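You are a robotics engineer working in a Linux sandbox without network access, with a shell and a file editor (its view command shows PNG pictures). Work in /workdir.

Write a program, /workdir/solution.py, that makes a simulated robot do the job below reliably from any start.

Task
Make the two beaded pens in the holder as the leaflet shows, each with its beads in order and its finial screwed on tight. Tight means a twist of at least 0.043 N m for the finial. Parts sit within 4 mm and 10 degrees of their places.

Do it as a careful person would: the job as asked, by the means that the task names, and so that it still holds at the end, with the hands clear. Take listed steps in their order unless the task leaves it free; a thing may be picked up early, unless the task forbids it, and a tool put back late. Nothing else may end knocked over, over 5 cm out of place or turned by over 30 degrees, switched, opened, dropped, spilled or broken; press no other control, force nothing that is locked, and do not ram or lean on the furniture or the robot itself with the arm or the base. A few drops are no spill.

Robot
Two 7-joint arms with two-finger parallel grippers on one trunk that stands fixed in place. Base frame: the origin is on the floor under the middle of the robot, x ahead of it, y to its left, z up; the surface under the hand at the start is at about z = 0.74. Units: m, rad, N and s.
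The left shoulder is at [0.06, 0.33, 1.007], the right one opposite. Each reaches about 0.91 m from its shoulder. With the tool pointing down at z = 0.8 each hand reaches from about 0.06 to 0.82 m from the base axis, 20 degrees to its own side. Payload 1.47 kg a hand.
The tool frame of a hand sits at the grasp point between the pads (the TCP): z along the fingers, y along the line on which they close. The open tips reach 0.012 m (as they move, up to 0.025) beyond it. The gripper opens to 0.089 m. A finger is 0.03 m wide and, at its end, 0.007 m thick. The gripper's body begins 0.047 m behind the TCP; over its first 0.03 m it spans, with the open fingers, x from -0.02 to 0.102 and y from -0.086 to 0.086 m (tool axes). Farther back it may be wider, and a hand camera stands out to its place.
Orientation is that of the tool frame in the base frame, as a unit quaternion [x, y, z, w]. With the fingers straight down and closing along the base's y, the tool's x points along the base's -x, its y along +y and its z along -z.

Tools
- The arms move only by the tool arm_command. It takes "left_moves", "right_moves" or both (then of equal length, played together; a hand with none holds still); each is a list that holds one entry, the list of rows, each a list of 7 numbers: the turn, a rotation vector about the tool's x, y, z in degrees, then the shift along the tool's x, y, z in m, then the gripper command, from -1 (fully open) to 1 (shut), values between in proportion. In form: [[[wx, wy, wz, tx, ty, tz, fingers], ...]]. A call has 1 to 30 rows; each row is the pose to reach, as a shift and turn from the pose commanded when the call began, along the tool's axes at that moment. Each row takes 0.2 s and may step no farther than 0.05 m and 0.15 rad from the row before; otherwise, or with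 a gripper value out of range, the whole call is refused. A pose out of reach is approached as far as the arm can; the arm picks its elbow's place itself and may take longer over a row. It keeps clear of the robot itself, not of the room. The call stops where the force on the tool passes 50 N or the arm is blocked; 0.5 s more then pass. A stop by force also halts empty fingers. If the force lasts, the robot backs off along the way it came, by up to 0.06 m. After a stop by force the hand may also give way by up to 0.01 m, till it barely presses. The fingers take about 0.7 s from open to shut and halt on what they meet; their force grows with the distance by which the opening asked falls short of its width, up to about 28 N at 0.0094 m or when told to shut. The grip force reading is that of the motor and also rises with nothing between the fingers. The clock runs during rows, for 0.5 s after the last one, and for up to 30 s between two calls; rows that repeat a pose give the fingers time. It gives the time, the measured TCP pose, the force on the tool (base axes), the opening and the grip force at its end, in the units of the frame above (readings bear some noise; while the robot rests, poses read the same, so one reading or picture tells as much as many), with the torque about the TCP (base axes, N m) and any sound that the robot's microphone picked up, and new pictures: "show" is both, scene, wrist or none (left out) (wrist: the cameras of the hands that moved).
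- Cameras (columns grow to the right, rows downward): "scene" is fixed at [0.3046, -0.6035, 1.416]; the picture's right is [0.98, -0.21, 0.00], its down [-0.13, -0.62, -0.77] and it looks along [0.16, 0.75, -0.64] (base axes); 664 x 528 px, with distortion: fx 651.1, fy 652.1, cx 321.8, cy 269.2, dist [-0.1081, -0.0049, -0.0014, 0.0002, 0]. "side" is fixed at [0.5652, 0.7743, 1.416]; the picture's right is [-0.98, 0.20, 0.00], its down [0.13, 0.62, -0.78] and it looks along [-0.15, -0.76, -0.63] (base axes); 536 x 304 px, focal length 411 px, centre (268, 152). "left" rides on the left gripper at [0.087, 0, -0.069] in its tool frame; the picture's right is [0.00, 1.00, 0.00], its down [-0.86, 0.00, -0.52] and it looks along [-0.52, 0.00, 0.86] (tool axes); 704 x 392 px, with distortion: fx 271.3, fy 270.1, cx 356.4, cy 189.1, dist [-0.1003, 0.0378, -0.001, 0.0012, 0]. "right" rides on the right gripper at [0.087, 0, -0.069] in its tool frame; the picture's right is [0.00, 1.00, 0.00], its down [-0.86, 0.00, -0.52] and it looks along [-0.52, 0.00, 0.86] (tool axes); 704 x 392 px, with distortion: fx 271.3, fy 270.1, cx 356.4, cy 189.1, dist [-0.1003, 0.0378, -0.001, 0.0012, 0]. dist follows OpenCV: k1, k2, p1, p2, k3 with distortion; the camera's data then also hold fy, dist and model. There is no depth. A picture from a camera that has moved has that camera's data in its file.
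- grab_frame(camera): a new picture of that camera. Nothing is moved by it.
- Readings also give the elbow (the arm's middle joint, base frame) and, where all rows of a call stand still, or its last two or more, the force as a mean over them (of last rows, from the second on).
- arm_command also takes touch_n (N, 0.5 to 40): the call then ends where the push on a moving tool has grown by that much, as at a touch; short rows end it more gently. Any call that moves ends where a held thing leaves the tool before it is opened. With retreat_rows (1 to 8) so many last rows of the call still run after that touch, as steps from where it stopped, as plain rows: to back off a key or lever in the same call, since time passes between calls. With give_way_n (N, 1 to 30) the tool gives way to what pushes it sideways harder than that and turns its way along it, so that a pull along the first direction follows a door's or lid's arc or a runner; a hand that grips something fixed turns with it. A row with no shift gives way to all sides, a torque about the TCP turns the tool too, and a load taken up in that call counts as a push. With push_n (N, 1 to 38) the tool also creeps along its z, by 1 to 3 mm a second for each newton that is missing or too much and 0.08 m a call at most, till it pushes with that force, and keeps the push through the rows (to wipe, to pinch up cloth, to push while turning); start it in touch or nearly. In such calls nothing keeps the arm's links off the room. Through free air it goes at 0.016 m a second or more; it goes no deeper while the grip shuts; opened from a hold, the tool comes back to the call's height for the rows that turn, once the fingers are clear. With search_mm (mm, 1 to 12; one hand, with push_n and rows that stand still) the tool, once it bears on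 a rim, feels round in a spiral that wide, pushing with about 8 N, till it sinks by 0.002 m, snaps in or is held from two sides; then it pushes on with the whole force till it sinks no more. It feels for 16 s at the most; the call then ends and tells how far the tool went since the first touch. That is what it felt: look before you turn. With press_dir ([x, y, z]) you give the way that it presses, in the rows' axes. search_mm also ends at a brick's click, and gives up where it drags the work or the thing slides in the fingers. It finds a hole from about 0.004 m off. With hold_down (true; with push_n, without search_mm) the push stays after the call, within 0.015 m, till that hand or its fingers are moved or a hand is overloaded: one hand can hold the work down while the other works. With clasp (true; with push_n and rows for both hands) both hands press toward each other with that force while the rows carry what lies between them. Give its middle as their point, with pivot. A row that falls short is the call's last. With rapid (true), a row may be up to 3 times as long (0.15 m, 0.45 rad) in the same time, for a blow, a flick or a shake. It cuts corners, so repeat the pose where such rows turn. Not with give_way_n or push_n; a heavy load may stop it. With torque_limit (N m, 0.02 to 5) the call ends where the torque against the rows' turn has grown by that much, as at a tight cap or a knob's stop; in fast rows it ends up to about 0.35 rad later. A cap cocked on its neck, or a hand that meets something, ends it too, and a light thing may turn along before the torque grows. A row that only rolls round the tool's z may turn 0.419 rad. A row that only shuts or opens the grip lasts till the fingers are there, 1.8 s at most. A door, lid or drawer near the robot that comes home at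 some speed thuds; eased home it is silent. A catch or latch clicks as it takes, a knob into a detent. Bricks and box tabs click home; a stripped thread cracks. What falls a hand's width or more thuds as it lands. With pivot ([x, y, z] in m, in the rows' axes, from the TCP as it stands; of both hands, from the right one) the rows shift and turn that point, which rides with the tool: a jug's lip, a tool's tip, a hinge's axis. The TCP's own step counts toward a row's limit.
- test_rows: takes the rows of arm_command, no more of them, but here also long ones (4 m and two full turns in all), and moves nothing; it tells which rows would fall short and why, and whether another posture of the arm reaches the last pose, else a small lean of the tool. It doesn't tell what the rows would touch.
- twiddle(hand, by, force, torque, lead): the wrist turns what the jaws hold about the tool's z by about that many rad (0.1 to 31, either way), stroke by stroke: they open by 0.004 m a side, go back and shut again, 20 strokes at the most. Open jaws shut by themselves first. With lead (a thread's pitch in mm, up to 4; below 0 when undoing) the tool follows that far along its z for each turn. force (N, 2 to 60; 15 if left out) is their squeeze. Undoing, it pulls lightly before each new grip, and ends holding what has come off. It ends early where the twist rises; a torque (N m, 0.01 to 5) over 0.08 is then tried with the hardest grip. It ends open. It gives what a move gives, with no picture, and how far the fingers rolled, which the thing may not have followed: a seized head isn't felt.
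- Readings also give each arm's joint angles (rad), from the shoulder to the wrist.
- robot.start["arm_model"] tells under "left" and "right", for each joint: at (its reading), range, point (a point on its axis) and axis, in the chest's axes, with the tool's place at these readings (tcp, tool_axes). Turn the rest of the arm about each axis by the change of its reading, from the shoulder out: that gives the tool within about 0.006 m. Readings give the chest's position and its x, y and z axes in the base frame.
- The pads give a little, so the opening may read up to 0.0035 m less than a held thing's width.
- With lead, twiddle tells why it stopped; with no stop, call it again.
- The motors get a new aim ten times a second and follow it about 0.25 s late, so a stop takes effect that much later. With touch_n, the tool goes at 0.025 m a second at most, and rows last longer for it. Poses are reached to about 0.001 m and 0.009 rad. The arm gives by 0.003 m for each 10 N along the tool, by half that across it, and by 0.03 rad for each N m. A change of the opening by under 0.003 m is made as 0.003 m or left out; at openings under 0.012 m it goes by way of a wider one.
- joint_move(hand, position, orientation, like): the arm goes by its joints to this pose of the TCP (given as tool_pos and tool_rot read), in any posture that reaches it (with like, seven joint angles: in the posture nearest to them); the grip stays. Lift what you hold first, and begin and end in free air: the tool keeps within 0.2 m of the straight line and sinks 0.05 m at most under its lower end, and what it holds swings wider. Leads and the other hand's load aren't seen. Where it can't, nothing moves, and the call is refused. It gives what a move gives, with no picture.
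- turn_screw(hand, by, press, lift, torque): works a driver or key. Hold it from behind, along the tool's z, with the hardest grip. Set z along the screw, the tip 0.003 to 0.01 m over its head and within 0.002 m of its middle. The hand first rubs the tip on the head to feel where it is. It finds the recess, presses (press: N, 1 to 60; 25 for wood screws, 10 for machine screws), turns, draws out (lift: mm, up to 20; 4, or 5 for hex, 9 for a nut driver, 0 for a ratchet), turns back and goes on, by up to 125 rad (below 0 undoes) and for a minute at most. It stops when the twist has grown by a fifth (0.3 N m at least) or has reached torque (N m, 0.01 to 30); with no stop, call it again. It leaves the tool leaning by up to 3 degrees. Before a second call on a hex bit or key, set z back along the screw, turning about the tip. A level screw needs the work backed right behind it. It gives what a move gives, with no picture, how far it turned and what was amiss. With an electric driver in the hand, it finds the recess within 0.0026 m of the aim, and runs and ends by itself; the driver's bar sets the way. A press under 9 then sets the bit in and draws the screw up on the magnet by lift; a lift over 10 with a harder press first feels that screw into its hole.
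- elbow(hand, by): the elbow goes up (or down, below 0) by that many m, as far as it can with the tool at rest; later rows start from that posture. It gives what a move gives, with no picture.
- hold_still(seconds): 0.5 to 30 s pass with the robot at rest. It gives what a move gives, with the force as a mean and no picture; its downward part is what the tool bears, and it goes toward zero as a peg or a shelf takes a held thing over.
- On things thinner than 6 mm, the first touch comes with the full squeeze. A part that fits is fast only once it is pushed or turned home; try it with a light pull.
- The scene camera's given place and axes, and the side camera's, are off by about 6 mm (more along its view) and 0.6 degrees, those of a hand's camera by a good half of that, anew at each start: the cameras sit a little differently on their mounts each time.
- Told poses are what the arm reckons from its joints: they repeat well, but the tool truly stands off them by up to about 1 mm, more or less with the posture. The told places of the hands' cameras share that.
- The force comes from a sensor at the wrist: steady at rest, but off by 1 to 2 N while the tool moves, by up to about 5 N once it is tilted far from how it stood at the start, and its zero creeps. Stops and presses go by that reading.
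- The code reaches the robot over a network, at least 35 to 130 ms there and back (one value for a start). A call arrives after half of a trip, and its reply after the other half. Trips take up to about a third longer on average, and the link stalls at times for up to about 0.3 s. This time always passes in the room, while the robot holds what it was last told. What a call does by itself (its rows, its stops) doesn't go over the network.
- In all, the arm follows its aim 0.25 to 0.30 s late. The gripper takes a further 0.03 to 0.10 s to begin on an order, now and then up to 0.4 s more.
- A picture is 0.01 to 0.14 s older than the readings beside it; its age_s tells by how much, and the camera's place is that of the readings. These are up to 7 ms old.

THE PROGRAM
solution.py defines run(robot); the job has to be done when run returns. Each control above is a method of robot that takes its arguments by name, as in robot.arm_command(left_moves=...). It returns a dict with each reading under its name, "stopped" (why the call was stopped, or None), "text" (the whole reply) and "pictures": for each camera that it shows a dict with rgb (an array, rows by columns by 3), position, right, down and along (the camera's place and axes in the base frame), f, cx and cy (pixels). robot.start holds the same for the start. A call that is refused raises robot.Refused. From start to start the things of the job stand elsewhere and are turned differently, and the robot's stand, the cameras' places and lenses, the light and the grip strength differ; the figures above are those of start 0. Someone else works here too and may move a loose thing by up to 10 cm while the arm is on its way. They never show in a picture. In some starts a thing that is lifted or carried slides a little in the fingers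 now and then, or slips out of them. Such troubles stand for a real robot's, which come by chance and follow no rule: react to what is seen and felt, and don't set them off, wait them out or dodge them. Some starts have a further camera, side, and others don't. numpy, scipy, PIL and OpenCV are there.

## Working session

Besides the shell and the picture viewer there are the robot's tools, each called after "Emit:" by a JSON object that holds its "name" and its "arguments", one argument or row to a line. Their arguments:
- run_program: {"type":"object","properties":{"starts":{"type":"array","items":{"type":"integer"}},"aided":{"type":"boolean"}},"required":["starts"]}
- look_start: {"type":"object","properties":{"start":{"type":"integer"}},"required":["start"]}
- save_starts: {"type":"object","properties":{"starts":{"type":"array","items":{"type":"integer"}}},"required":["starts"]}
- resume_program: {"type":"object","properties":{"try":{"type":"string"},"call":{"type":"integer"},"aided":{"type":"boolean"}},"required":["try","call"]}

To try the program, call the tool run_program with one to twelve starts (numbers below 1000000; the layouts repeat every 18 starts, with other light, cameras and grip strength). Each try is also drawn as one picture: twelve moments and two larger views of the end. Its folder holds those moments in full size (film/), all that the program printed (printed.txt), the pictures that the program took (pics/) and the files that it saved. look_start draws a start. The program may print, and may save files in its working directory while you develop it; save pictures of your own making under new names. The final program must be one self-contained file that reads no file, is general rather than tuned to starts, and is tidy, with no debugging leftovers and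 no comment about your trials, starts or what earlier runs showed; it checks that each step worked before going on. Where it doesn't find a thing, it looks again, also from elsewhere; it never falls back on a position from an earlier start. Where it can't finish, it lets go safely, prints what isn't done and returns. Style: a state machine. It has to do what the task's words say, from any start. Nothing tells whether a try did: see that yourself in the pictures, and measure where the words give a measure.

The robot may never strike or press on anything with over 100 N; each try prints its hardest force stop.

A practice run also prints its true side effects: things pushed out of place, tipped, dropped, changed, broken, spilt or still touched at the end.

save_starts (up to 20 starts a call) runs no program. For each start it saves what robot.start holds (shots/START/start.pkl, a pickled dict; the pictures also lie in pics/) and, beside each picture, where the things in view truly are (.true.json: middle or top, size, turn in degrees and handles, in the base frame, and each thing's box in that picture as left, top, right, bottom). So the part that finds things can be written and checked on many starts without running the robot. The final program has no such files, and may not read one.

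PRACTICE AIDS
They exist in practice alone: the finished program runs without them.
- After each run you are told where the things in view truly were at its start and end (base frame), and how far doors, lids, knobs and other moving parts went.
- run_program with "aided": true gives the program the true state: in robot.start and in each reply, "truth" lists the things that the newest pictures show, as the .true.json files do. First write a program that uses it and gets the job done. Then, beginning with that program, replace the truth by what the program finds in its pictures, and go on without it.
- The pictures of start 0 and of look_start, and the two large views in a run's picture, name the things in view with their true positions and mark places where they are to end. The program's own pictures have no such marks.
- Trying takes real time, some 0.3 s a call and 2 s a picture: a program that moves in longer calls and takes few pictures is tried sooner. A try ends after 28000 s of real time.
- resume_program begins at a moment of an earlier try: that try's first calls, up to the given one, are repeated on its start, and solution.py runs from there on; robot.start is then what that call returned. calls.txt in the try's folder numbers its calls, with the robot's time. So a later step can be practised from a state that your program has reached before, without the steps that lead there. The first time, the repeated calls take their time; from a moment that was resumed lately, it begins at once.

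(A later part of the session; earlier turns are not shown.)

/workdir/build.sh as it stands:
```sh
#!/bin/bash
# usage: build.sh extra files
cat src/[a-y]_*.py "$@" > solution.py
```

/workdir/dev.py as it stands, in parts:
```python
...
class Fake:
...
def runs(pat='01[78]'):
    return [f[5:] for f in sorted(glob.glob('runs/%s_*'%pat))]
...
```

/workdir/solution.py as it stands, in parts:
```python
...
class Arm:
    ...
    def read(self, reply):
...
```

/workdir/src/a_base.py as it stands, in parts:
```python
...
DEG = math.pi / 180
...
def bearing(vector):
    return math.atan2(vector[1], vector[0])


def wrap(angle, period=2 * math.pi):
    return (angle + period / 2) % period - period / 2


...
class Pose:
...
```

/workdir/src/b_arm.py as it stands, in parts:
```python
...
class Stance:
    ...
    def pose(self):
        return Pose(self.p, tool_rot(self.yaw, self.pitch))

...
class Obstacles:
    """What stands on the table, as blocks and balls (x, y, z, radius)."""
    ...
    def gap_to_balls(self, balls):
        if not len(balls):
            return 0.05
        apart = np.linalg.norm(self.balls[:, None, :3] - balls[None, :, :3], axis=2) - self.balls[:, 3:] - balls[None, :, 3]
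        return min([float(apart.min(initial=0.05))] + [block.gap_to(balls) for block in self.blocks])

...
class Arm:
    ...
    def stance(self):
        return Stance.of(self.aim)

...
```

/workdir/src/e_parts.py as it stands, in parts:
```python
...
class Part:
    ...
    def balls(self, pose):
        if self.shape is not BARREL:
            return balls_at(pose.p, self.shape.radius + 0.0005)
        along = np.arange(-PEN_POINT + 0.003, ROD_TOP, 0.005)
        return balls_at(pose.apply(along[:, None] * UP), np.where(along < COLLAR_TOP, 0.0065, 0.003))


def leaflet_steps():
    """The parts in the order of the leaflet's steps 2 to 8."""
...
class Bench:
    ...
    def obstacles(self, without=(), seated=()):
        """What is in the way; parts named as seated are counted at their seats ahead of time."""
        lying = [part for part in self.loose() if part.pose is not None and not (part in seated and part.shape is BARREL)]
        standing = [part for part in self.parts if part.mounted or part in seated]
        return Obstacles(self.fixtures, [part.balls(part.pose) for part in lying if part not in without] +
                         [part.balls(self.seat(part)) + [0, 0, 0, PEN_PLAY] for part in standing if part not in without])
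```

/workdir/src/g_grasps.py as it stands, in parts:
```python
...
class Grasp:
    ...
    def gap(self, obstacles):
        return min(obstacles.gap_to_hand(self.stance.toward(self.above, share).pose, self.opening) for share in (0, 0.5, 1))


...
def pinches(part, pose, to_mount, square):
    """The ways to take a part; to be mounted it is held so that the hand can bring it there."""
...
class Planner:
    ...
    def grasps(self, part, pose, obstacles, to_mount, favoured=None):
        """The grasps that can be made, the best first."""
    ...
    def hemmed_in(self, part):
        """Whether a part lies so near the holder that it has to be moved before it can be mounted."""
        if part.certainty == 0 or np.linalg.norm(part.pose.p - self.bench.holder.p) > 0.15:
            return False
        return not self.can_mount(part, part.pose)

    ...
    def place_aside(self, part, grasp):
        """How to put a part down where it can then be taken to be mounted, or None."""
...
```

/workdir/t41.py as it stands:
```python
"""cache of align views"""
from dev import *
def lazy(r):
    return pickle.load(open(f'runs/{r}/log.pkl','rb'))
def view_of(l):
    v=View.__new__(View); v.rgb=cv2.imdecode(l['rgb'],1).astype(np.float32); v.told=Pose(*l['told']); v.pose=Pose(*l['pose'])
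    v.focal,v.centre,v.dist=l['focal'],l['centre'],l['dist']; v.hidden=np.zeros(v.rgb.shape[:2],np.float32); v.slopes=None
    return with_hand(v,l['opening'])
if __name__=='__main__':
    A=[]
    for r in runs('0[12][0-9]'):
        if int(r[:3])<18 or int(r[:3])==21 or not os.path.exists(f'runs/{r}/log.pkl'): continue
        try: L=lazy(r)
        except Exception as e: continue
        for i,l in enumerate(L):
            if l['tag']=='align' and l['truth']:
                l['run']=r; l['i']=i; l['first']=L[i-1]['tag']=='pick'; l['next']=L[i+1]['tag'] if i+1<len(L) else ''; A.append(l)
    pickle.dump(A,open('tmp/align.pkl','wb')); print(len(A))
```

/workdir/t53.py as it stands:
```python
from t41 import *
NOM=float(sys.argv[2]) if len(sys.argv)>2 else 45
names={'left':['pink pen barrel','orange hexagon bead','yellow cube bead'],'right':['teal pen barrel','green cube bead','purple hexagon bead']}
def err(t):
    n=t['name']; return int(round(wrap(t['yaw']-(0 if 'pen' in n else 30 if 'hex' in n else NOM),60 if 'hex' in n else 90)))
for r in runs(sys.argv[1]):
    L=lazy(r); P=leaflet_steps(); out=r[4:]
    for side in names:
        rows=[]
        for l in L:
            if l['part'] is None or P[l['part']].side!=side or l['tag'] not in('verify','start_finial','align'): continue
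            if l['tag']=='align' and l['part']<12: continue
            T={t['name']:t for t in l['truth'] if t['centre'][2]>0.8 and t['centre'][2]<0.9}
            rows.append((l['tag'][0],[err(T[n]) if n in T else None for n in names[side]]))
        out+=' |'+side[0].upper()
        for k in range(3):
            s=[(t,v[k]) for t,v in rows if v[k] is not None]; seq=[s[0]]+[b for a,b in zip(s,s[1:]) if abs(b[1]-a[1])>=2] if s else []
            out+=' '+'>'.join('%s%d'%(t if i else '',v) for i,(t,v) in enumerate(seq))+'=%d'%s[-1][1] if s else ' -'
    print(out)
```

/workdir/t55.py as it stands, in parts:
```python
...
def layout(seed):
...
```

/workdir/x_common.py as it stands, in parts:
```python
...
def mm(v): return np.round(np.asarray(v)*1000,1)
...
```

```bash
cd /workdir; timeout 550 python t53.py '02[6789]' 45 2>&1 | tail -60
```

```text
start65 |L 1>v-3=-3 -1>s-3>v-5=-5 0>v-1=-1 |R 0>v-3=-3 0>s8>v5=5 0>s11>v7=7
start66 |L 0>v-3=-3 0>v-2=-2 0>s2>v0=0 |R 0=-2 0>s-2>v-4=-4 0>s-2>v-3=-3
start67 |L 0=-2 0>s-2=-2 0>s-2=-2 |R 0>v-4=-4 -1>v-4=-4 0>v-5=-5
start68 |L 0>v-3=-3 0>s-2>v-5=-5 0>v-3=-3 |R 0=-2 0=-2 0>v-3=-3
start69 |L 0>v-3=-3 0>v-2=-2 0>s5>v3=3 |R 0>v-3=-3 0>v-4=-4 1>v-2=-2
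start70 |L 0>v-3=-3 0>v-3=-3 1>v-2=-2 |R 0>s-2>v-4=-4 0>s8>s6>v4=4 0>s3>s14>s12=11
start71 |L 0>s-2>v-4=-4 0>s-7>v-10=-10 0>s-9>v-10=-10 |R 0>s-3=-3 0>s-3=-3 0>s-3=-3
start72 |L 1>s-2>v-4=-4 0>s-3>v-5=-5 0>s-3=-3 |R -1>s-2>v-3=-3 0>s-2>v-4=-4 0>s-2>v-4=-4
start73 |L -1>v-3=-3 0>v-4=-4 0>v-4=-4 |R 0>s-3=-4 0>s-2>v-4=-4 0>s-2>v-4=-4
start74 |L 0>s-4=-3 0>s-3=-4 0>s-4=-4 |R 0>s-4=-3 0>s-4=-4 0>s-4=-3
start75 |L 0>v-3=-3 -1>v-3=-3 0>v-3=-3 |R 0>v-3=-3 0>v-3=-3 1>v-1=-1
start76 |L 0>s-2>v-4=-4 0>s-2>v-5=-5 0>s-2>v-4=-4 |R 0>s-2=-2 0>v-3=-3 0=-1
Traceback (most recent call last):
  File "/workdir/t53.py", line 7, in <module>
    L=lazy(r); P=leaflet_steps(); out=r[4:]
  File "/workdir/t41.py", line 4, in lazy
    return pickle.load(open(f'runs/{r}/log.pkl','rb'))
                       ~~~~^^^^^^^^^^^^^^^^^^^^^^^^^^
FileNotFoundError: [Errno 2] No such file or directory: 'runs/027_start73/log.pkl'
```

```bash
cd /workdir; timeout 550 python t53.py '02[89]' 45 2>&1 | tail -60; grep -n -A14 "start_finial chrome finial (right" runs/026_start70/out.txt | head -40
```

```text
start77 |L -2>v-4=-4 -1>s-7=-8 1>s-9=-10 |R 1>v-3=-3 1>s3>v0=0 1>s3>s-1>v-3=-3
start78 |L 0>v-2=-2 0>v-2=-2 0=0 |R 0>s-2>v-4=-4 0>s-2>v-4=-4 0>s-3=-4
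start79 |L 0=-2 -1>s-10>v-12=-12 0>s-9>v-11=-11 |R 1>v-3=-3 0>v-3=-3 -2>s5>v3=3
start80 |L 0>s-4=-4 0>s-4=-4 0>s-4=-3 |R 1>s-4=-4 0>s-4=-5 0>s-4=-4
start81 |L 0>v-3=-3 0>v-3=-3 -1=-2 |R 0>v-2=-2 1>s-2=-3 0>s-5=-5
start82 |L 0=0 0=0 - |R 0=0 0=0 -
start83 |L 0>s-3>v-4=-4 0>s2=1 0>s3=3 |R 1>s-2=-3 0>s-6=-7 0>s-5>v-9=-9
start84 |L 0>s-3=-3 0>v-1=-1 0>v-1=-1 |R 0>s-2>v-4=-4 0>v-2=-2 0>s-4>v-6=-6
start85 |L 0>v-2=-2 -1>v-3=-3 0=0 |R 1>v-3=-3 0>v-4=-4 0>s-2>v-4=-4
start86 |L 0>v-3=-3 0>s-3>v-7=-7 3>s0>v-4=-4 |R 0>s-3=-4 1>s-2=-3 0>s-2=-3
start87 |L 0=-2 0>v-4=-4 -1>v-4=-4 |R 0>s-3=-2 0>s-6=-6 0>s-6=-6
start88 |L 1>s-3=-4 0>s-4>v-7=-7 0>s-4>v-6=-6 |R 0=-2 0>v-3=-3 0>s-2=-2
start100 |L 0>v-2=-2 0>s11>v8=8 0>s14>v12=12 |R 0>v-3=-3 0>v-4=-4 0>v-3=-3
start82 |L 0>v-3=-3 0>v-3=-3 0=-2 |R 0>v-3=-3 0>v-2=-2 0>v-2=-2
start89 |L 0>v-2=-2 0>v-2=-2 0>s-3>v-4=-4 |R -1>s-3=-3 0>s-2=-3 0>s-3=-3
start90 |L 0>s-2>v-4=-4 0>s3>v2=2 0>s4=3 |R 1>s-3=-3 0>s-4=-4 -1>s-3=-3
start91 |L 0=-1 -1=-3 1>s-1=-2 |R 0>v-3=-3 0>s-2>v-6=-6 0>s-2>v-5=-5
start92 |L -1>s-2>v-3=-3 0>s-4>v-7=-7 0>s-4>v-7=-7 |R 1>s-4=-4 0>s-4=-4 0>s-3=-3
start93 |L 0>v-3=-3 0>v-5=-5 -1>v-5=-5 |R 0>v-3=-3 0>s4>v1=1 1>s6=6
start94 |L 1>v-3=-3 1>v-2=-2 0>v-4=-4 |R 0>s-3>v-4=-4 0>s-4=-4 0>s-3>v-4=-4
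start95 |L 0>s-4=-3 0>s-4=-4 0>s-4=-2 |R 1>s-3=-3 0>s-5=-4 0>s-4=-4
start96 |L 0>v-3=-3 0>v-4=-4 0=-1 |R -1>v-3=-3 0>s-1>v-2=-2 0>s-2=-3
start97 |L 0>v-3=-3 0>s-3>v-6=-6 0>s-3>v-7=-7 |R 0>v-3=-3 -1>s-4>v-7=-7 0>s-4>v-7=-7
start98 |L 0>s-2>v-4=-4 0>v-3=-3 0=-1 |R 1>s-4=-4 0>s-5=-5 0>s-4=-5
100:# start_finial chrome finial (right pen) right 513 pic 75 call 297
101-miss 0 chrome finial (right pen)  not take on the rod
102-# align chrome finial (right pen) right 523 pic 77 call 304
103:# start_finial chrome finial (right pen) right 524 pic 78 call 306
104-miss 1 chrome finial (right pen)  not take on the rod
105-# align chrome finial (right pen) right 534 pic 80 call 313
106:# start_finial chrome finial (right pen) right 535 pic 81 call 315
107-miss 2 chrome finial (right pen)  not take on the rod
108-# align chrome finial (right pen) right 545 pic 83 call 322
109:# start_finial chrome finial (right pen) right 546 pic 84 call 324
110-miss 3 chrome finial (right pen)  not take on the rod
111-# align chrome finial (right pen) right 556 pic 86 call 331
112:# start_finial chrome finial (right pen) right 556 pic 87 call 333
113-miss 4 chrome finial (right pen)  not take on the rod
114-# align chrome finial (right pen) right 567 pic 89 call 340
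115:# start_finial chrome finial (right pen) right 568 pic 90 call 342
116-# tighten chrome finial (right pen) right 578 pic 92 call 350
117-#  twist 15.2 False None 19.7 [-0.14 -0.11  0.01]
118-#  twist 29.2 False None 19.7 [-0.15 -0.06  0.02]
119-#  twist 38.4 True the twist at the wrist rose to the torque asked for 20.7 [-0.21 -0.02  0.02]
120-#  twist 38.5 True the twist at the wrist rose to the torque asked for 20.1 [-0.19 -0.03  0.02]
121-# verify chrome finial (right pen) right 745 pic 92 call 357
122-# choose chrome finial (right pen) right 745 pic 93 call 358
123-# locate chrome finial (left pen) right 745 pic 93 call 358
124-# pick chrome finial (left pen) right 748 pic 94 call 360
125-# align chrome finial (left pen) right 757 pic 95 call 366
126-# start_finial chrome finial (left pen) right 761 pic 96 call 368
127-# tighten chrome finial (left pen) right 771 pic 98 call 376
128-#  twist 15.2 False None 20.1 [-0.23  0.    0.02]
129-#  twist 29.2 False None 19.7 [-0.21 -0.01  0.01]
```

```bash
cd /workdir; cat t41.py | head -20; cat > t57.py <<'E'
from t41 import *
names={'left':['pink pen barrel','red round bead','white disc bead','orange hexagon bead','pink disc bead','yellow cube bead'],'right':['teal pen barrel','green cube bead','black disc bead','blue round bead','teal disc bead','purple hexagon bead']}
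P=leaflet_steps()
for r in sys.argv[1:]:
    L=lazy(r)
    for side in names:
        ref=None
        print(r,side)
        for l in L:
            if l['part'] is None or l['part']<12 or P[l['part']].side!=side or l['tag'] not in('verify','start_finial','align'): continue
            T={t['name']:t for t in l['truth'] if t['centre'][2]>0.8 and t['centre'][2]<0.92}
            ref=ref or {}
            for n in T: ref.setdefault(n,T[n])
            print('  ',l['tag'][:5],round(l['clock']),[(round(wrap(T[n]['yaw']-ref[n]['yaw'],360)),round(T[n]['tilt'],1),round((T[n]['centre'][2]-ref[n]['centre'][2])*1e3)) if n in T else None for n in names[side]])
E
timeout 300 python t57.py 029_start100 028_start79 028_start77 026_start71 026_start70
```

```text
"""cache of align views"""
from dev import *
def lazy(r):
    return pickle.load(open(f'runs/{r}/log.pkl','rb'))
def view_of(l):
    v=View.__new__(View); v.rgb=cv2.imdecode(l['rgb'],1).astype(np.float32); v.told=Pose(*l['told']); v.pose=Pose(*l['pose'])
    v.focal,v.centre,v.dist=l['focal'],l['centre'],l['dist']; v.hidden=np.zeros(v.rgb.shape[:2],np.float32); v.slopes=None
    return with_hand(v,l['opening'])
if __name__=='__main__':
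    A=[]
    for r in runs('0[12][0-9]'):
        if int(r[:3])<18 or int(r[:3])==21 or not os.path.exists(f'runs/{r}/log.pkl'): continue
        try: L=lazy(r)
        except Exception as e: continue
        for i,l in enumerate(L):
            if l['tag']=='align' and l['truth']:
                l['run']=r; l['i']=i; l['first']=L[i-1]['tag']=='pick'; l['next']=L[i+1]['tag'] if i+1<len(L) else ''; A.append(l)
    pickle.dump(A,open('tmp/align.pkl','wb')); print(len(A))
029_start100 left
   align 665 [(0, 1, 0), (0, 1, 0), (0, 1, 0), (0, 1, 0), (0, 1, 0), (0, 1, 0)]
   start 670 [(0, 2, 0), (1, 2, 0), (10, 2, 0), (12, 2, 1), (13, 2, 0), (14, 2, 0)]
   start 672 [(0, 2, 15), (1, 2, 15), (10, 2, 15), (12, 2, 15), (13, 2, 15), (14, 2, 15)]
   verif 842 [(-2, 0, 0), (-2, 0, 0), (7, 0, 0), (9, 0, 0), (11, 0, 0), (12, 0, 0)]
029_start100 right
   align 477 [(0, 1, 0), (0, 1, 0), (0, 1, 0), (0, 1, 0), (0, 1, 0), (0, 1, 0)]
   start 483 [(-1, 1, 0), (0, 1, 0), (-1, 1, 0), (0, 1, 0), (0, 1, 0), (0, 1, 1)]
   start 484 [(-1, 1, 14), (0, 1, 14), (-1, 1, 14), (0, 1, 14), (0, 1, 14), (0, 1, 15)]
   verif 650 [(-3, 0, 0), (-4, 0, 0), (-4, 0, 0), (-4, 0, 0), (-3, 0, 0), (-3, 0, 0)]
028_start79 left
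   align 693 [(0, 1, 0), (0, 1, 0), (0, 1, 0), (0, 1, 0), (0, 1, 0), (0, 1, 0)]
   start 698 [(-1, 1, 0), (1, 1, 0), (-9, 1, 0), (-9, 1, 0), (-9, 1, 0), (-9, 1, 0)]
   start 700 [(-1, 1, 14), (1, 1, 14), (-9, 1, 14), (-9, 1, 15), (-9, 1, 14), (-9, 1, 14)]
   verif 874 [(-2, 0, 0), (-1, 0, 0), (-11, 0, 0), (-11, 0, 0), (-11, 0, 0), (-11, 0, 0)]
028_start79 right
   align 495 [(0, 1, 0), (0, 1, 0), (0, 1, 0), (0, 1, 0), (0, 1, 0), (0, 1, 0)]
   start 501 [(0, 2, 0), (1, 2, 0), (0, 2, 0), (-5, 2, 0), (0, 2, 0), (7, 2, 0)]
   start 502 [(0, 2, 14), (1, 2, 14), (1, 2, 14), (-5, 2, 14), (0, 2, 14), (8, 2, 15)]
   verif 675 [(-3, 0, 0), (-3, 0, 0), (-3, 0, 0), (-8, 0, 0), (-3, 0, 0), (5, 0, 0)]
028_start77 left
   align 684 [(0, 1, 0), (0, 1, 0), (0, 1, 0), (0, 1, 0), (0, 1, 0), (0, 1, 0)]
   start 689 [(-1, 2, 0), (-6, 2, 0), (-5, 2, 0), (-7, 2, 0), (-7, 2, 0), (-10, 2, 0)]
   start 690 [(0, 2, 14), (-6, 2, 14), (-5, 2, 14), (-7, 2, 14), (-7, 2, 14), (-10, 2, 14)]
   verif 845 [(-4, 0, 0), (-9, 0, 0), (-6, 0, 0), (-8, 0, 0), (-8, 0, 0), (-11, 0, 0)]
028_start77 right
   align 491 [(0, 1, 0), (0, 1, 0), (0, 1, 0), (0, 1, 0), (0, 1, 0), (0, 1, 0)]
   start 496 [(0, 1, 0), (2, 1, 0), (2, 1, 0), (1, 1, 0), (1, 1, 0), (2, 1, 0)]
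   start 498 [(0, 1, 0), (2, 1, 0), (2, 1, 0), (1, 1, 0), (1, 1, 0), (2, 1, 0)]
   align 501 [(0, 1, 0), (2, 1, 0), (2, 1, 0), (1, 1, 0), (1, 1, 0), (2, 1, 0)]
   start 506 [(-1, 1, 0), (2, 1, 1), (2, 1, 1), (-2, 1, 1), (-3, 1, 1), (-2, 1, 1)]
   start 508 [(0, 1, 14), (2, 1, 14), (2, 1, 14), (-1, 1, 14), (-2, 1, 14), (-2, 1, 15)]
   verif 667 [(-3, 0, 0), (-1, 0, 0), (-1, 0, 0), (-4, 0, 0), (-5, 0, 0), (-4, 0, 0)]
026_start71 left
   align 708 [(0, 0, 0), (0, 0, 0), (0, 0, 0), (0, 0, 0), (0, 0, 0), (0, 0, 0)]
   start 714 [(-2, 1, 0), (-7, 1, 0), (-7, 1, 0), (-7, 1, 0), (-9, 1, 0), (-9, 1, 0)]
   start 715 [(-2, 1, 14), (-7, 1, 14), (-7, 1, 14), (-7, 1, 15), (-8, 1, 14), (-8, 1, 14)]
   verif 871 [(-4, 0, 0), (-9, 0, 0), (-9, 0, 0), (-10, 0, 0), (-10, 0, 0), (-10, 0, 0)]
026_start71 right
   align 493 [(0, 1, 0), (0, 1, 0), (0, 1, 0), (0, 1, 0), (0, 1, 0), (0, 1, 0)]
   start 499 [(-3, 1, 0), (-3, 1, 0), (-3, 1, 0), (-3, 1, 0), (-3, 1, 0), (-3, 1, 0)]
   start 500 [(-3, 1, 14), (-3, 1, 14), (-3, 1, 14), (-3, 1, 14), (-2, 1, 14), (-3, 1, 14)]
   verif 670 [(-3, 0, 0), (-3, 0, 0), (-4, 0, 0), (-3, 0, 0), (-3, 0, 0), (-3, 0, 0)]
026_start70 left
   align 761 [(0, 1, 0), (0, 1, 0), (0, 1, 0), (0, 1, 0), (0, 1, 0), (0, 1, 0)]
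   start 766 [(-1, 1, 0), (-1, 1, 0), (-1, 1, 0), (-1, 1, 0), (0, 1, 0), (-1, 1, 0)]
   start 768 [(0, 1, 14), (0, 1, 14), (-1, 1, 14), (-1, 1, 15), (0, 1, 14), (0, 1, 14)]
   verif 939 [(-3, 0, 0), (-3, 0, 0), (-3, 0, 0), (-3, 0, 0), (-2, 0, 0), (-3, 0, 0)]
026_start70 right
   align 513 [(0, 1, 0), (0, 1, 0), (0, 1, 0), (0, 1, 0), (0, 1, 0), (0, 1, 0)]
   start 518 [(0, 2, 0), (1, 2, 0), (3, 2, 0), (3, 2, 0), (4, 2, 0), (3, 2, 0)]
   start 520 [(0, 1, 0), (1, 1, 0), (3, 1, 0), (3, 1, 0), (4, 1, 0), (3, 1, 0)]
   align 524 [(0, 1, 0), (1, 1, 0), (3, 1, 0), (3, 1, 0), (4, 1, 0), (3, 1, 0)]
   start 529 [(0, 1, 0), (1, 1, 0), (3, 1, 0), (3, 1, 0), (4, 1, 0), (3, 1, 0)]
   start 531 [(0, 1, 0), (1, 1, 0), (3, 1, 0), (3, 1, 0), (4, 1, 0), (3, 1, 0)]
   align 535 [(0, 1, 0), (1, 1, 0), (3, 1, 0), (3, 1, 0), (4, 1, 0), (3, 1, 0)]
   start 540 [(0, 1, 0), (1, 1, 0), (3, 1, 0), (3, 1, 0), (4, 1, 0), (3, 1, 0)]
   start 542 [(0, 1, 0), (1, 1, 0), (3, 1, 0), (3, 1, 0), (4, 1, 0), (3, 1, 0)]
   align 546 [(0, 1, 0), (1, 1, 0), (3, 1, 0), (3, 1, 0), (4, 1, 0), (3, 1, 0)]
   start 551 [(0, 2, 0), (8, 2, 0), (12, 2, 0), (12, 2, 0), (14, 2, 0), (14, 2, 0)]
   start 553 [(0, 1, 0), (8, 1, 0), (12, 1, 0), (12, 1, 0), (14, 1, 0), (14, 1, 0)]
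   align 556 [(0, 1, 0), (8, 1, 0), (12, 1, 0), (12, 1, 0), (14, 1, 0), (14, 1, 0)]
   start 562 [(0, 1, 0), (8, 1, 0), (12, 1, 0), (12, 1, 0), (14, 1, 0), (14, 1, 0)]
   start 564 [(0, 1, 0), (8, 1, 0), (12, 1, 0), (12, 1, 0), (14, 1, 0), (14, 1, 0)]
   align 568 [(0, 1, 0), (8, 1, 0), (12, 1, 0), (12, 1, 0), (14, 1, 0), (14, 1, 0)]
   start 573 [(-2, 1, 0), (6, 1, 0), (10, 1, 0), (10, 1, 0), (12, 1, 0), (12, 1, 0)]
   start 575 [(-2, 1, 14), (7, 1, 14), (10, 1, 14), (11, 1, 14), (13, 1, 14), (12, 1, 15)]
   verif 745 [(-4, 0, 0), (4, 0, 0), (8, 0, 0), (8, 0, 0), (11, 0, 0), (11, 0, 0)]
```

```bash
cd /workdir; cat > t58.py <<'E'
from t55 import *
for seed in map(int,sys.argv[1:]):
    n,b=layout(seed); R=Fake(n); arms=[Arm(R,'left'),Arm(R,'right')]
    for a in arms: a.holder=b.holder
    P=Planner(b,arms); part=b.parts[1]
    print(seed,'holder',mm(b.holder.p),'pen',mm(part.pose.p-b.holder.p),'dir',round(bearing(part.pose.r[:,2])/DEG),'hemmed',P.hemmed_in(part))
    for p in b.parts:
        if p is not part:
            g=Obstacles([],[part.balls(part.pose)]).gap_to_balls(p.balls(p.pose))
            if g<0.045: print('   near',p,mm(p.pose.p-b.holder.p),round(g*1e3))
    ob=b.obstacles(without=[part])
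    gaps=[(round(Grasp(None,q.stance,q.width+0.008,0.045).gap(ob)*1e3,1),round(q.stance.pitch/DEG),round(q.stance.yaw/DEG),mm(q.stance.p-part.pose.p)) for q in pinches(part,part.pose,False,0)]
    gaps.sort(key=lambda g:-g[0]); print(*gaps[:6],sep='\n')
    G=list(islice(P.grasps(part,part.pose,ob,False,arms[1]),6)); print(len(G),[bool(P.place_aside(part,g)) for g in G])
E
timeout 500 python t58.py 223 225
```

```text
223 holder [ 525. -150.  740.] pen [ 57.7 -75.6   5.5] dir -82 hemmed True
   near pink disc (left pen) [112.6 -53.1   4. ] 41
(0.4, -25, 98, array([-0.,  0., 25.]))
(0.4, 25, 278, array([-0.,  0., 25.]))
(-0.5, 0, 98, array([-0.4,  3. , 21. ]))
(-0.5, 0, 98, array([-0.4,  3. , 26. ]))
(-0.5, 25, 98, array([-0.8,  5.9, 25. ]))
(-0.5, 0, 278, array([-0.4,  3. , 21. ]))
0 []
225 holder [525.   0. 740.] pen [ 57.8 -70.7   5.5] dir -77 hemmed True
   near yellow cube (left pen) [87.  -8.8  7. ] 25
(-0.5, 0, 103, array([-0.7,  2.9, 21. ]))
(-0.5, 0, 103, array([-0.7,  2.9, 26. ]))
(-0.5, 25, 103, array([-1.3,  5.8, 25. ]))
(-0.5, -25, 103, array([-0.,  0., 25.]))
(-0.5, 0, 283, array([-0.7,  2.9, 21. ]))
(-0.5, 0, 283, array([-0.7,  2.9, 26. ]))
0 []
```

```bash
cd /workdir; cat > t59.py <<'E'
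from t41 import *
for r in runs('0[123][0-9]'):
    if int(r[:3])<18 or int(r[:3]) in(21,27) or not os.path.exists(f'runs/{r}/log.pkl'): continue
    try: L=lazy(r)
    except Exception: continue
    last={}; P=leaflet_steps(); H=None
    for i,l in enumerate(L):
        if l.get('holder'): H=Pose(*l['holder'])
        fins=[]
        for t in l['truth'] or []:
            c=np.array(t['centre']); n=t['name']
            if n=='leaflet' or 'holder' in n or c[2]>0.76: 
                continue
            if n=='finial':
                known=last.setdefault('finial',[])
                if known and len(known)>=2 and min(np.linalg.norm(c-k) for k in known)>0.015:
                    print(r,l['tag'],P[l['part']] if l['part'] is not None else '','| finial to',mm(c-H.p)[:2] if H else '', 'moved',round(min(np.linalg.norm(c-k) for k in known)*1e3))
                if not known or min(np.linalg.norm(c-k) for k in known)>0.015: known.append(c)
                continue
            if n in last and np.linalg.norm(c-last[n])>0.015:
                print(r,l['tag'],P[l['part']] if l['part'] is not None else '','|',n,'from',mm(last[n]-H.p)[:2] if H else '','to',mm(c-H.p)[:2] if H else '','moved',round(np.linalg.norm(c-last[n])*1e3))
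            last[n]=c
E
timeout 550 python t59.py 2>&1 | cut -c1-170 | tail -70
```

```text
026_start73 locate chrome finial (right pen) | yellow cube bead from [-49.  -97.4] to [-96.  -99.4] moved 47
026_start73 locate pink barrel (left pen) | finial to [116.8 -68.6] moved 72
026_start73 verify red round (left pen) | red round bead from [169.  -96.4] to [-98.   78.6] moved 319
026_start73 locate red round (left pen) | red round bead from [-98.   78.6] to [-127.   114.6] moved 46
026_start75 locate pink barrel (left pen) | pink disc bead from [ 46.4 -65.8] to [  86.4 -100.8] moved 53
026_start76 locate pink disc (left pen) | pink disc bead from [ 213.  -272.4] to [  65.  -282.4] moved 148
028_start77 locate pink barrel (left pen) | white disc bead from [32.9 33.4] to [112.9  40.4] moved 80
028_start78 locate pink barrel (left pen) | finial to [116.   -1.1] moved 54
028_start78 locate chrome finial (left pen) | finial to [116.  179.9] moved 78
028_start79 locate pink barrel (left pen) | finial to [-124.7  -29.4] moved 66
028_start80 locate white disc (left pen) | black disc bead from [ 32.9 -29.5] to [  34.9 -149.5] moved 120
028_start80 search white disc (left pen) | white disc bead from [149.9   6.5] to [  91.9 -152.5] moved 169
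028_start80 locate pink barrel (left pen) | orange hexagon bead from [-52.1  87.5] to [-55.1 150.5] moved 63
028_start81 locate pink barrel (left pen) | white disc bead from [44.  93.5] to [-54.  151.5] moved 114
028_start81 locate chrome finial (left pen) | finial to [  65.5 -119.9] moved 135
028_start82 locate pink barrel (left pen) | purple hexagon bead from [-41.2 103.4] to [-45.2 159.4] moved 56
028_start83 locate chrome finial (right pen) | black disc bead from [-65.5 -16. ] to [-135.5  -90. ] moved 102
028_start83 locate pink barrel (left pen) | finial to [-135.5   60. ] moved 84
028_start83 locate green cube (right pen) | green cube bead from [ 89.5 198. ] to [ 14.5 240. ] moved 86
028_start83 locate orange hexagon (left pen) | orange hexagon bead from [-20.7 356.9] to [-74.7 330.9] moved 60
028_start83 locate teal disc (right pen) | teal disc bead from [ 156.5 -192. ] to [  13.5 -180. ] moved 144
028_start84 locate pink disc (left pen) | green cube bead from [ 64.7 -13.9] to [ 86.7 121.1] moved 137
028_start84 locate pink barrel (left pen) | pink disc bead from [ 61.7 -52.9] to [  26.7 -149.9] moved 103
028_start85 locate pink barrel (left pen) | finial to [ 66.5 119.3] moved 48
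028_start85 locate green cube (right pen) | green cube bead from [106.6 339.8] to [ 64.6 238.8] moved 109
028_start85 locate blue round (right pen) | blue round bead from [ 43.6 301.8] to [ 33.6 269.8] moved 34
028_start85 locate pink disc (left pen) | pink disc bead from [ 208.5 -201.7] to [  65.5 -211.7] moved 143
028_start86 locate chrome finial (left pen) | orange hexagon bead from [ 61.2 -77.4] to [  57.2 -139.4] moved 62
028_start86 locate chrome finial (left pen) | finial to [115.1   8.8] moved 58
028_start87 locate pink barrel (left pen) | teal disc bead from [ 65.5 -19.8] to [114.5 -29.8] moved 50
028_start87 locate green cube (right pen) | green cube bead from [165.5 198.2] to [112.5 179.2] moved 56
028_start88 locate black disc (right pen) | green cube bead from [67.6 73.7] to [ 83.6 117.7] moved 47
028_start88 locate pink barrel (left pen) | black disc bead from [-66.4 -39.3] to [ -66.4 -151.3] moved 112
028_start88 locate purple hexagon (right pen) | purple hexagon bead from [160.4 336.3] to [ 85.4 270.3] moved 100
029_start100 locate purple hexagon (right pen) | teal disc bead from [-21.5 -81.2] to [ -44.5 -141.2] moved 64
029_start100 locate pink barrel (left pen) | purple hexagon bead from [-40.5 102.8] to [-43.5 157.8] moved 55
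029_start82 locate purple hexagon (right pen) | teal disc bead from [-22.  -80.9] to [ -46.  -141.9] moved 66
029_start82 locate pink barrel (left pen) | purple hexagon bead from [-41.  103.1] to [-46.  160.1] moved 57
029_start89 locate purple hexagon (right pen) | black disc bead from [-63.1  59.4] to [-106.1   59.4] moved 43
029_start89 locate pink barrel (left pen) | purple hexagon bead from [125.9 -54.6] to [-135.1 -121.6] moved 269
029_start89 locate chrome finial (left pen) | finial to [ 14.9 149.4] moved 123
029_start90 locate pink barrel (left pen) | red round bead from [-61.8  39.5] to [-154.8  -78.5] moved 150
029_start91 locate chrome finial (right pen) | yellow cube bead from [-48.6 -96.8] to [-93.6 -99.8] moved 45
029_start91 locate pink barrel (left pen) | finial to [114.8 -70.4] moved 72
029_start93 locate pink barrel (left pen) | pink disc bead from [ 46.1 -63.8] to [ 86.1 -96.8] moved 52
029_start94 locate pink disc (left pen) | pink disc bead from [ 210.3 -272.7] to [  67.3 -283.7] moved 143
029_start95 locate pink barrel (left pen) | white disc bead from [32.9 32.8] to [114.9  39.8] moved 82
029_start96 locate pink barrel (left pen) | finial to [111.5   0.4] moved 51
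029_start96 locate chrome finial (left pen) | finial to [112.5 179.4] moved 80
029_start97 locate pink barrel (left pen) | finial to [-124.6  -28.5] moved 66
029_start98 locate white disc (left pen) | black disc bead from [ 33.7 -29.8] to [  37.7 -149.8] moved 120
029_start98 locate orange hexagon (left pen) | white disc bead from [150.7   6.2] to [  66.7 -209.8] moved 232
029_start98 locate pink barrel (left pen) | orange hexagon bead from [-51.3  88.2] to [-55.3 150.2] moved 62
031_start101 locate chrome finial (right pen) | black disc bead from [-64.8 -15.9] to [-134.8  -89.9] moved 102
031_start101 locate pink barrel (left pen) | finial to [-133.8   61.1] moved 83
031_start101 locate green cube (right pen) | green cube bead from [ 90.2 198.1] to [ 15.2 240.1] moved 86
031_start101 locate orange hexagon (left pen) | orange hexagon bead from [-20.5 356.8] to [-74.5 329.8] moved 60
031_start101 locate teal disc (right pen) | teal disc bead from [ 157.2 -191.9] to [  16.2 -178.9] moved 142
031_start102 locate pink disc (left pen) | green cube bead from [ 63.6 -15.1] to [ 85.6 117.9] moved 135
031_start102 locate pink barrel (left pen) | pink disc bead from [ 60.6 -54.1] to [  23.6 -151.1] moved 104
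031_start103 locate pink barrel (left pen) | finial to [ 65.3 122.4] moved 50
031_start103 locate green cube (right pen) | green cube bead from [107.4 340.4] to [ 66.4 240.4] moved 108
031_start103 locate blue round (right pen) | blue round bead from [ 44.4 302.4] to [ 35.4 271.4] moved 32
031_start103 locate pink disc (left pen) | pink disc bead from [ 208.3 -200.6] to [  65.3 -208.6] moved 143
031_start103 pick chrome finial (right pen) | finial to [ 59.3 173.4] moved 51
031_start105 locate pink barrel (left pen) | teal disc bead from [ 65.6 -21. ] to [114.6 -30. ] moved 50
031_start105 locate green cube (right pen) | green cube bead from [165.6 197. ] to [115.6 178. ] moved 53
031_start106 locate black disc (right pen) | green cube bead from [66.  74.8] to [ 81.  119.8] moved 47
031_start106 locate pink barrel (left pen) | black disc bead from [-68.  -38.2] to [ -69.  -150.2] moved 112
031_start106 locate purple hexagon (right pen) | purple hexagon bead from [160.2 335.3] to [ 84.2 269.3] moved 101
```

```bash
cd /workdir; for d in runs/01[89]_* runs/02[0-689]_* runs/03*; do [ -f $d/out.txt ] && grep -H -E "^(moved|gone|slid)|fingers stand|left the tool|not in its place" $d/out.txt | sed 's/runs\///; s/\/out.txt//' | cut -c1-120; done | grep -v "^021\|^027" | tail -70; ls -d runs/* | wc -l
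```

```text
025_start63:gone teal barrel (right pen) pick
025_start63:moved green cube (right pen) [ 3. 11.] 0.56 search
025_start63:moved white disc (left pen) [14. 29.] 0.79 search
025_start63:moved orange hexagon (left pen) [-15. -18.] 0.6 search
025_start63:moved orange hexagon (left pen) [5. 4.] 0.88 locate
025_start63:moved pink disc (left pen) [49. 21.] 0.55 search
025_start63:moved purple hexagon (right pen) [ 66. -88.] 0.51 search
025_start63:chrome finial (right pen), pick: the fingers stand at 0.0 mm
025_start63:moved chrome finial (right pen) [-16. -88.] 0.6 locate
025_start64:moved black disc (right pen) [3. 3.] 0.73 locate
025_start64:moved pink barrel (left pen) [-30. -42.] 0.79 search
025_start64:moved black disc (right pen) [-4. -4.] 0.77 search
025_start64:moved teal barrel (right pen) [23. 55.] 0.8 search
025_start64:moved green cube (right pen) [-37.  29.] 0.57 search
025_start64:moved white disc (left pen) [-8.  7.] 0.18 search
025_start64:moved white disc (left pen) [-2. -0.] 0.81 locate
026_start65:slid chrome finial (right pen) [-0.   0.  -2.3]
026_start65:slid chrome finial (right pen) [-0.   0.  -2.3]
026_start65:slid chrome finial (right pen) [-0.   0.  -2.3]
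026_start66:moved pink barrel (left pen) [ 2. -4.] 0.65 pick
026_start66:moved pink barrel (left pen) [-2.  4.] 0.65 locate
026_start66:moved pink barrel (left pen) [ 1. -4.] 0.65 pick
026_start67:gone chrome finial (right pen) locate
026_start67:   [arm_command stopped: stopped in row 1 (right hand): the held thing left the tool; the commanded pose is 
026_start67:pink disc (left pen), pick: the right hand did not arrive (stopped in row 1 (right hand): the held thing lef
026_start67:moved pink disc (left pen) [ 8. 22.] 0.85 locate
026_start68:slid teal barrel (right pen) [1.7 0.  2.9]
026_start73:slid red round (left pen) [-0. -0. -3.]
026_start73:slid red round (left pen) [-0.  0. -3.]
026_start73:red round (left pen), verify: it is not in its place
026_start73:moved red round (left pen) [-97.  41.] 0.62 search
026_start73:moved red round (left pen) [-1.  5.] 0.88 locate
026_start74:moved green cube (right pen) [-2.  4.] 0.78 locate
026_start74:moved orange hexagon (left pen) [ 2. -4.] 0.89 pick
026_start74:slid red round (left pen) [-0.   0.   2.1]
026_start76:gone pink barrel (left pen) pick
026_start76:gone pink barrel (left pen) pick
026_start76:moved chrome finial (right pen) [-71. -41.] 0.58 locate
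026_start76:moved chrome finial (left pen) [71. 44.] 0.65 locate
026_start76:moved chrome finial (right pen) [71. 43.] 0.67 pick
026_start76:pink disc (left pen), pick: the fingers stand at 0.0 mm
026_start76:moved chrome finial (left pen) [-71. -45.] 0.72 locate
028_start77:moved teal disc (right pen) [ 1. -4.] 0.76 locate
028_start77:moved teal disc (right pen) [0. 4.] 0.8 locate
028_start78:gone pink barrel (left pen) pick
028_start78:gone pink barrel (left pen) pick
028_start79:gone pink barrel (left pen) pick
028_start79:gone pink barrel (left pen) pick
028_start80:   [arm_command stopped: stopped in row 8 (right hand): the held thing left the tool; the commanded pose is 
028_start80:white disc (left pen), set aside: the right hand did not arrive (stopped in row 8 (right hand): the held thi
028_start80:moved white disc (left pen) [36. 53.] 0.79 search
028_start81:moved pink barrel (left pen) [4. 2.] 0.74 pick
028_start81:moved pink barrel (left pen) [-4. -2.] 0.74 locate
028_start81:moved pink barrel (left pen) [4. 3.] 0.74 pick
028_start81:moved teal barrel (right pen) [-0.  4.] 0.81 locate
028_start81:moved white disc (left pen) [0. 4.] 0.8 locate
028_start82:slid orange hexagon (left pen) [-1.8  0.  -1.4]
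028_start85:moved chrome finial (right pen) [3. 4.] 0.74 pick
028_start85:moved chrome finial (right pen) [-122.   28.] 0.33 locate
028_start85:moved chrome finial (right pen) [119. -33.] 0.64 locate
028_start87:slid chrome finial (right pen) [-0.5  0.  -2.1]
029_start82:slid orange hexagon (left pen) [-1.8  0.  -1.4]
029_start89:moved chrome finial (left pen) [-81.  61.] 0.68 locate
029_start89:moved chrome finial (left pen) [ 81. -61.] 0.72 locate
029_start90:moved yellow cube (left pen) [-1.  4.] 0.86 locate
029_start90:moved chrome finial (right pen) [-2.  4.] 0.72 locate
029_start90:moved chrome finial (right pen) [ 2. -4.] 0.72 locate
029_start90:slid chrome finial (left pen) [-0.5  0.  -2. ]
031_start103:moved chrome finial (right pen) [-7. 50.] 0.64 pick
031_start106:slid teal disc (right pen) [1.4 0.  2. ]
100
```

```bash
cd /workdir; ./build.sh; awk 'length>130 {print FILENAME":"FNR": "length}' src/*.py; python - <<'E'
import ast,re,collections
s=open('solution.py').read(); t=ast.parse(s)
names=collections.Counter(re.findall(r'[A-Za-z_][A-Za-z_0-9]*',s))
for n in ast.walk(t):
    if isinstance(n,(ast.FunctionDef,ast.ClassDef)) and names[n.name]<2: print('def',n.name)
    if isinstance(n,ast.Name) and isinstance(n.ctx,ast.Store) and names[n.id]<2: print('var',n.id)
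    if isinstance(n,ast.Attribute) and isinstance(n.ctx,ast.Store) and names[n.attr]<2: print('attr',n.attr)
for f in ast.walk(t):
    if isinstance(f,ast.FunctionDef):
        used={n.id for n in ast.walk(f) if isinstance(n,ast.Name) and isinstance(n.ctx,ast.Load)}
        for a in f.args.args:
            if a.arg not in used and a.arg!='self': print('arg',f.name,a.arg)
        for n in ast.walk(f):
            if isinstance(n,ast.Name) and isinstance(n.ctx,ast.Store) and n.id not in used and n.id!='_': print('local',f.name,n.id)
for i in ('math','dataclass','field','Enum','auto','chain','islice','ndimage','least_squares','Rotation'): print(i,names[i],end='; ')
E
python -m pyflakes solution.py 2>&1 | head
```

```text
src/e_parts.py:53: 133
src/f_seeing.py:98: 138
src/f_seeing.py:207: 139
src/f_seeing.py:251: 134
src/f_seeing.py:305: 141
src/f_seeing2.py:65: 138
src/f_seeing2.py:127: 137
src/f_seeing2.py:130: 143
src/g_grasps.py:64: 152
src/g_grasps.py:78: 132
src/g_grasps.py:80: 133
src/g_grasps.py:83: 132
src/g_grasps.py:87: 140
src/g_grasps.py:219: 139
src/g_grasps.py:241: 132
src/g_grasps.py:248: 139
src/h_job.py:17: 131
src/h_job.py:82: 132
src/h_job.py:164: 134
src/h_job.py:184: 138
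def __matmul__
def __str__
def calibrate
def choose
def search
def locate
def inspect
def pick
def set_aside
def align
def insert
def start_finial
def tighten
def verify
def recover
def finish
math 44; dataclass 9; field 3; Enum 2; auto 18; chain 2; islice 3; ndimage 4; least_squares 2; Rotation 4; 
python3.13: No module named pyflakes
```

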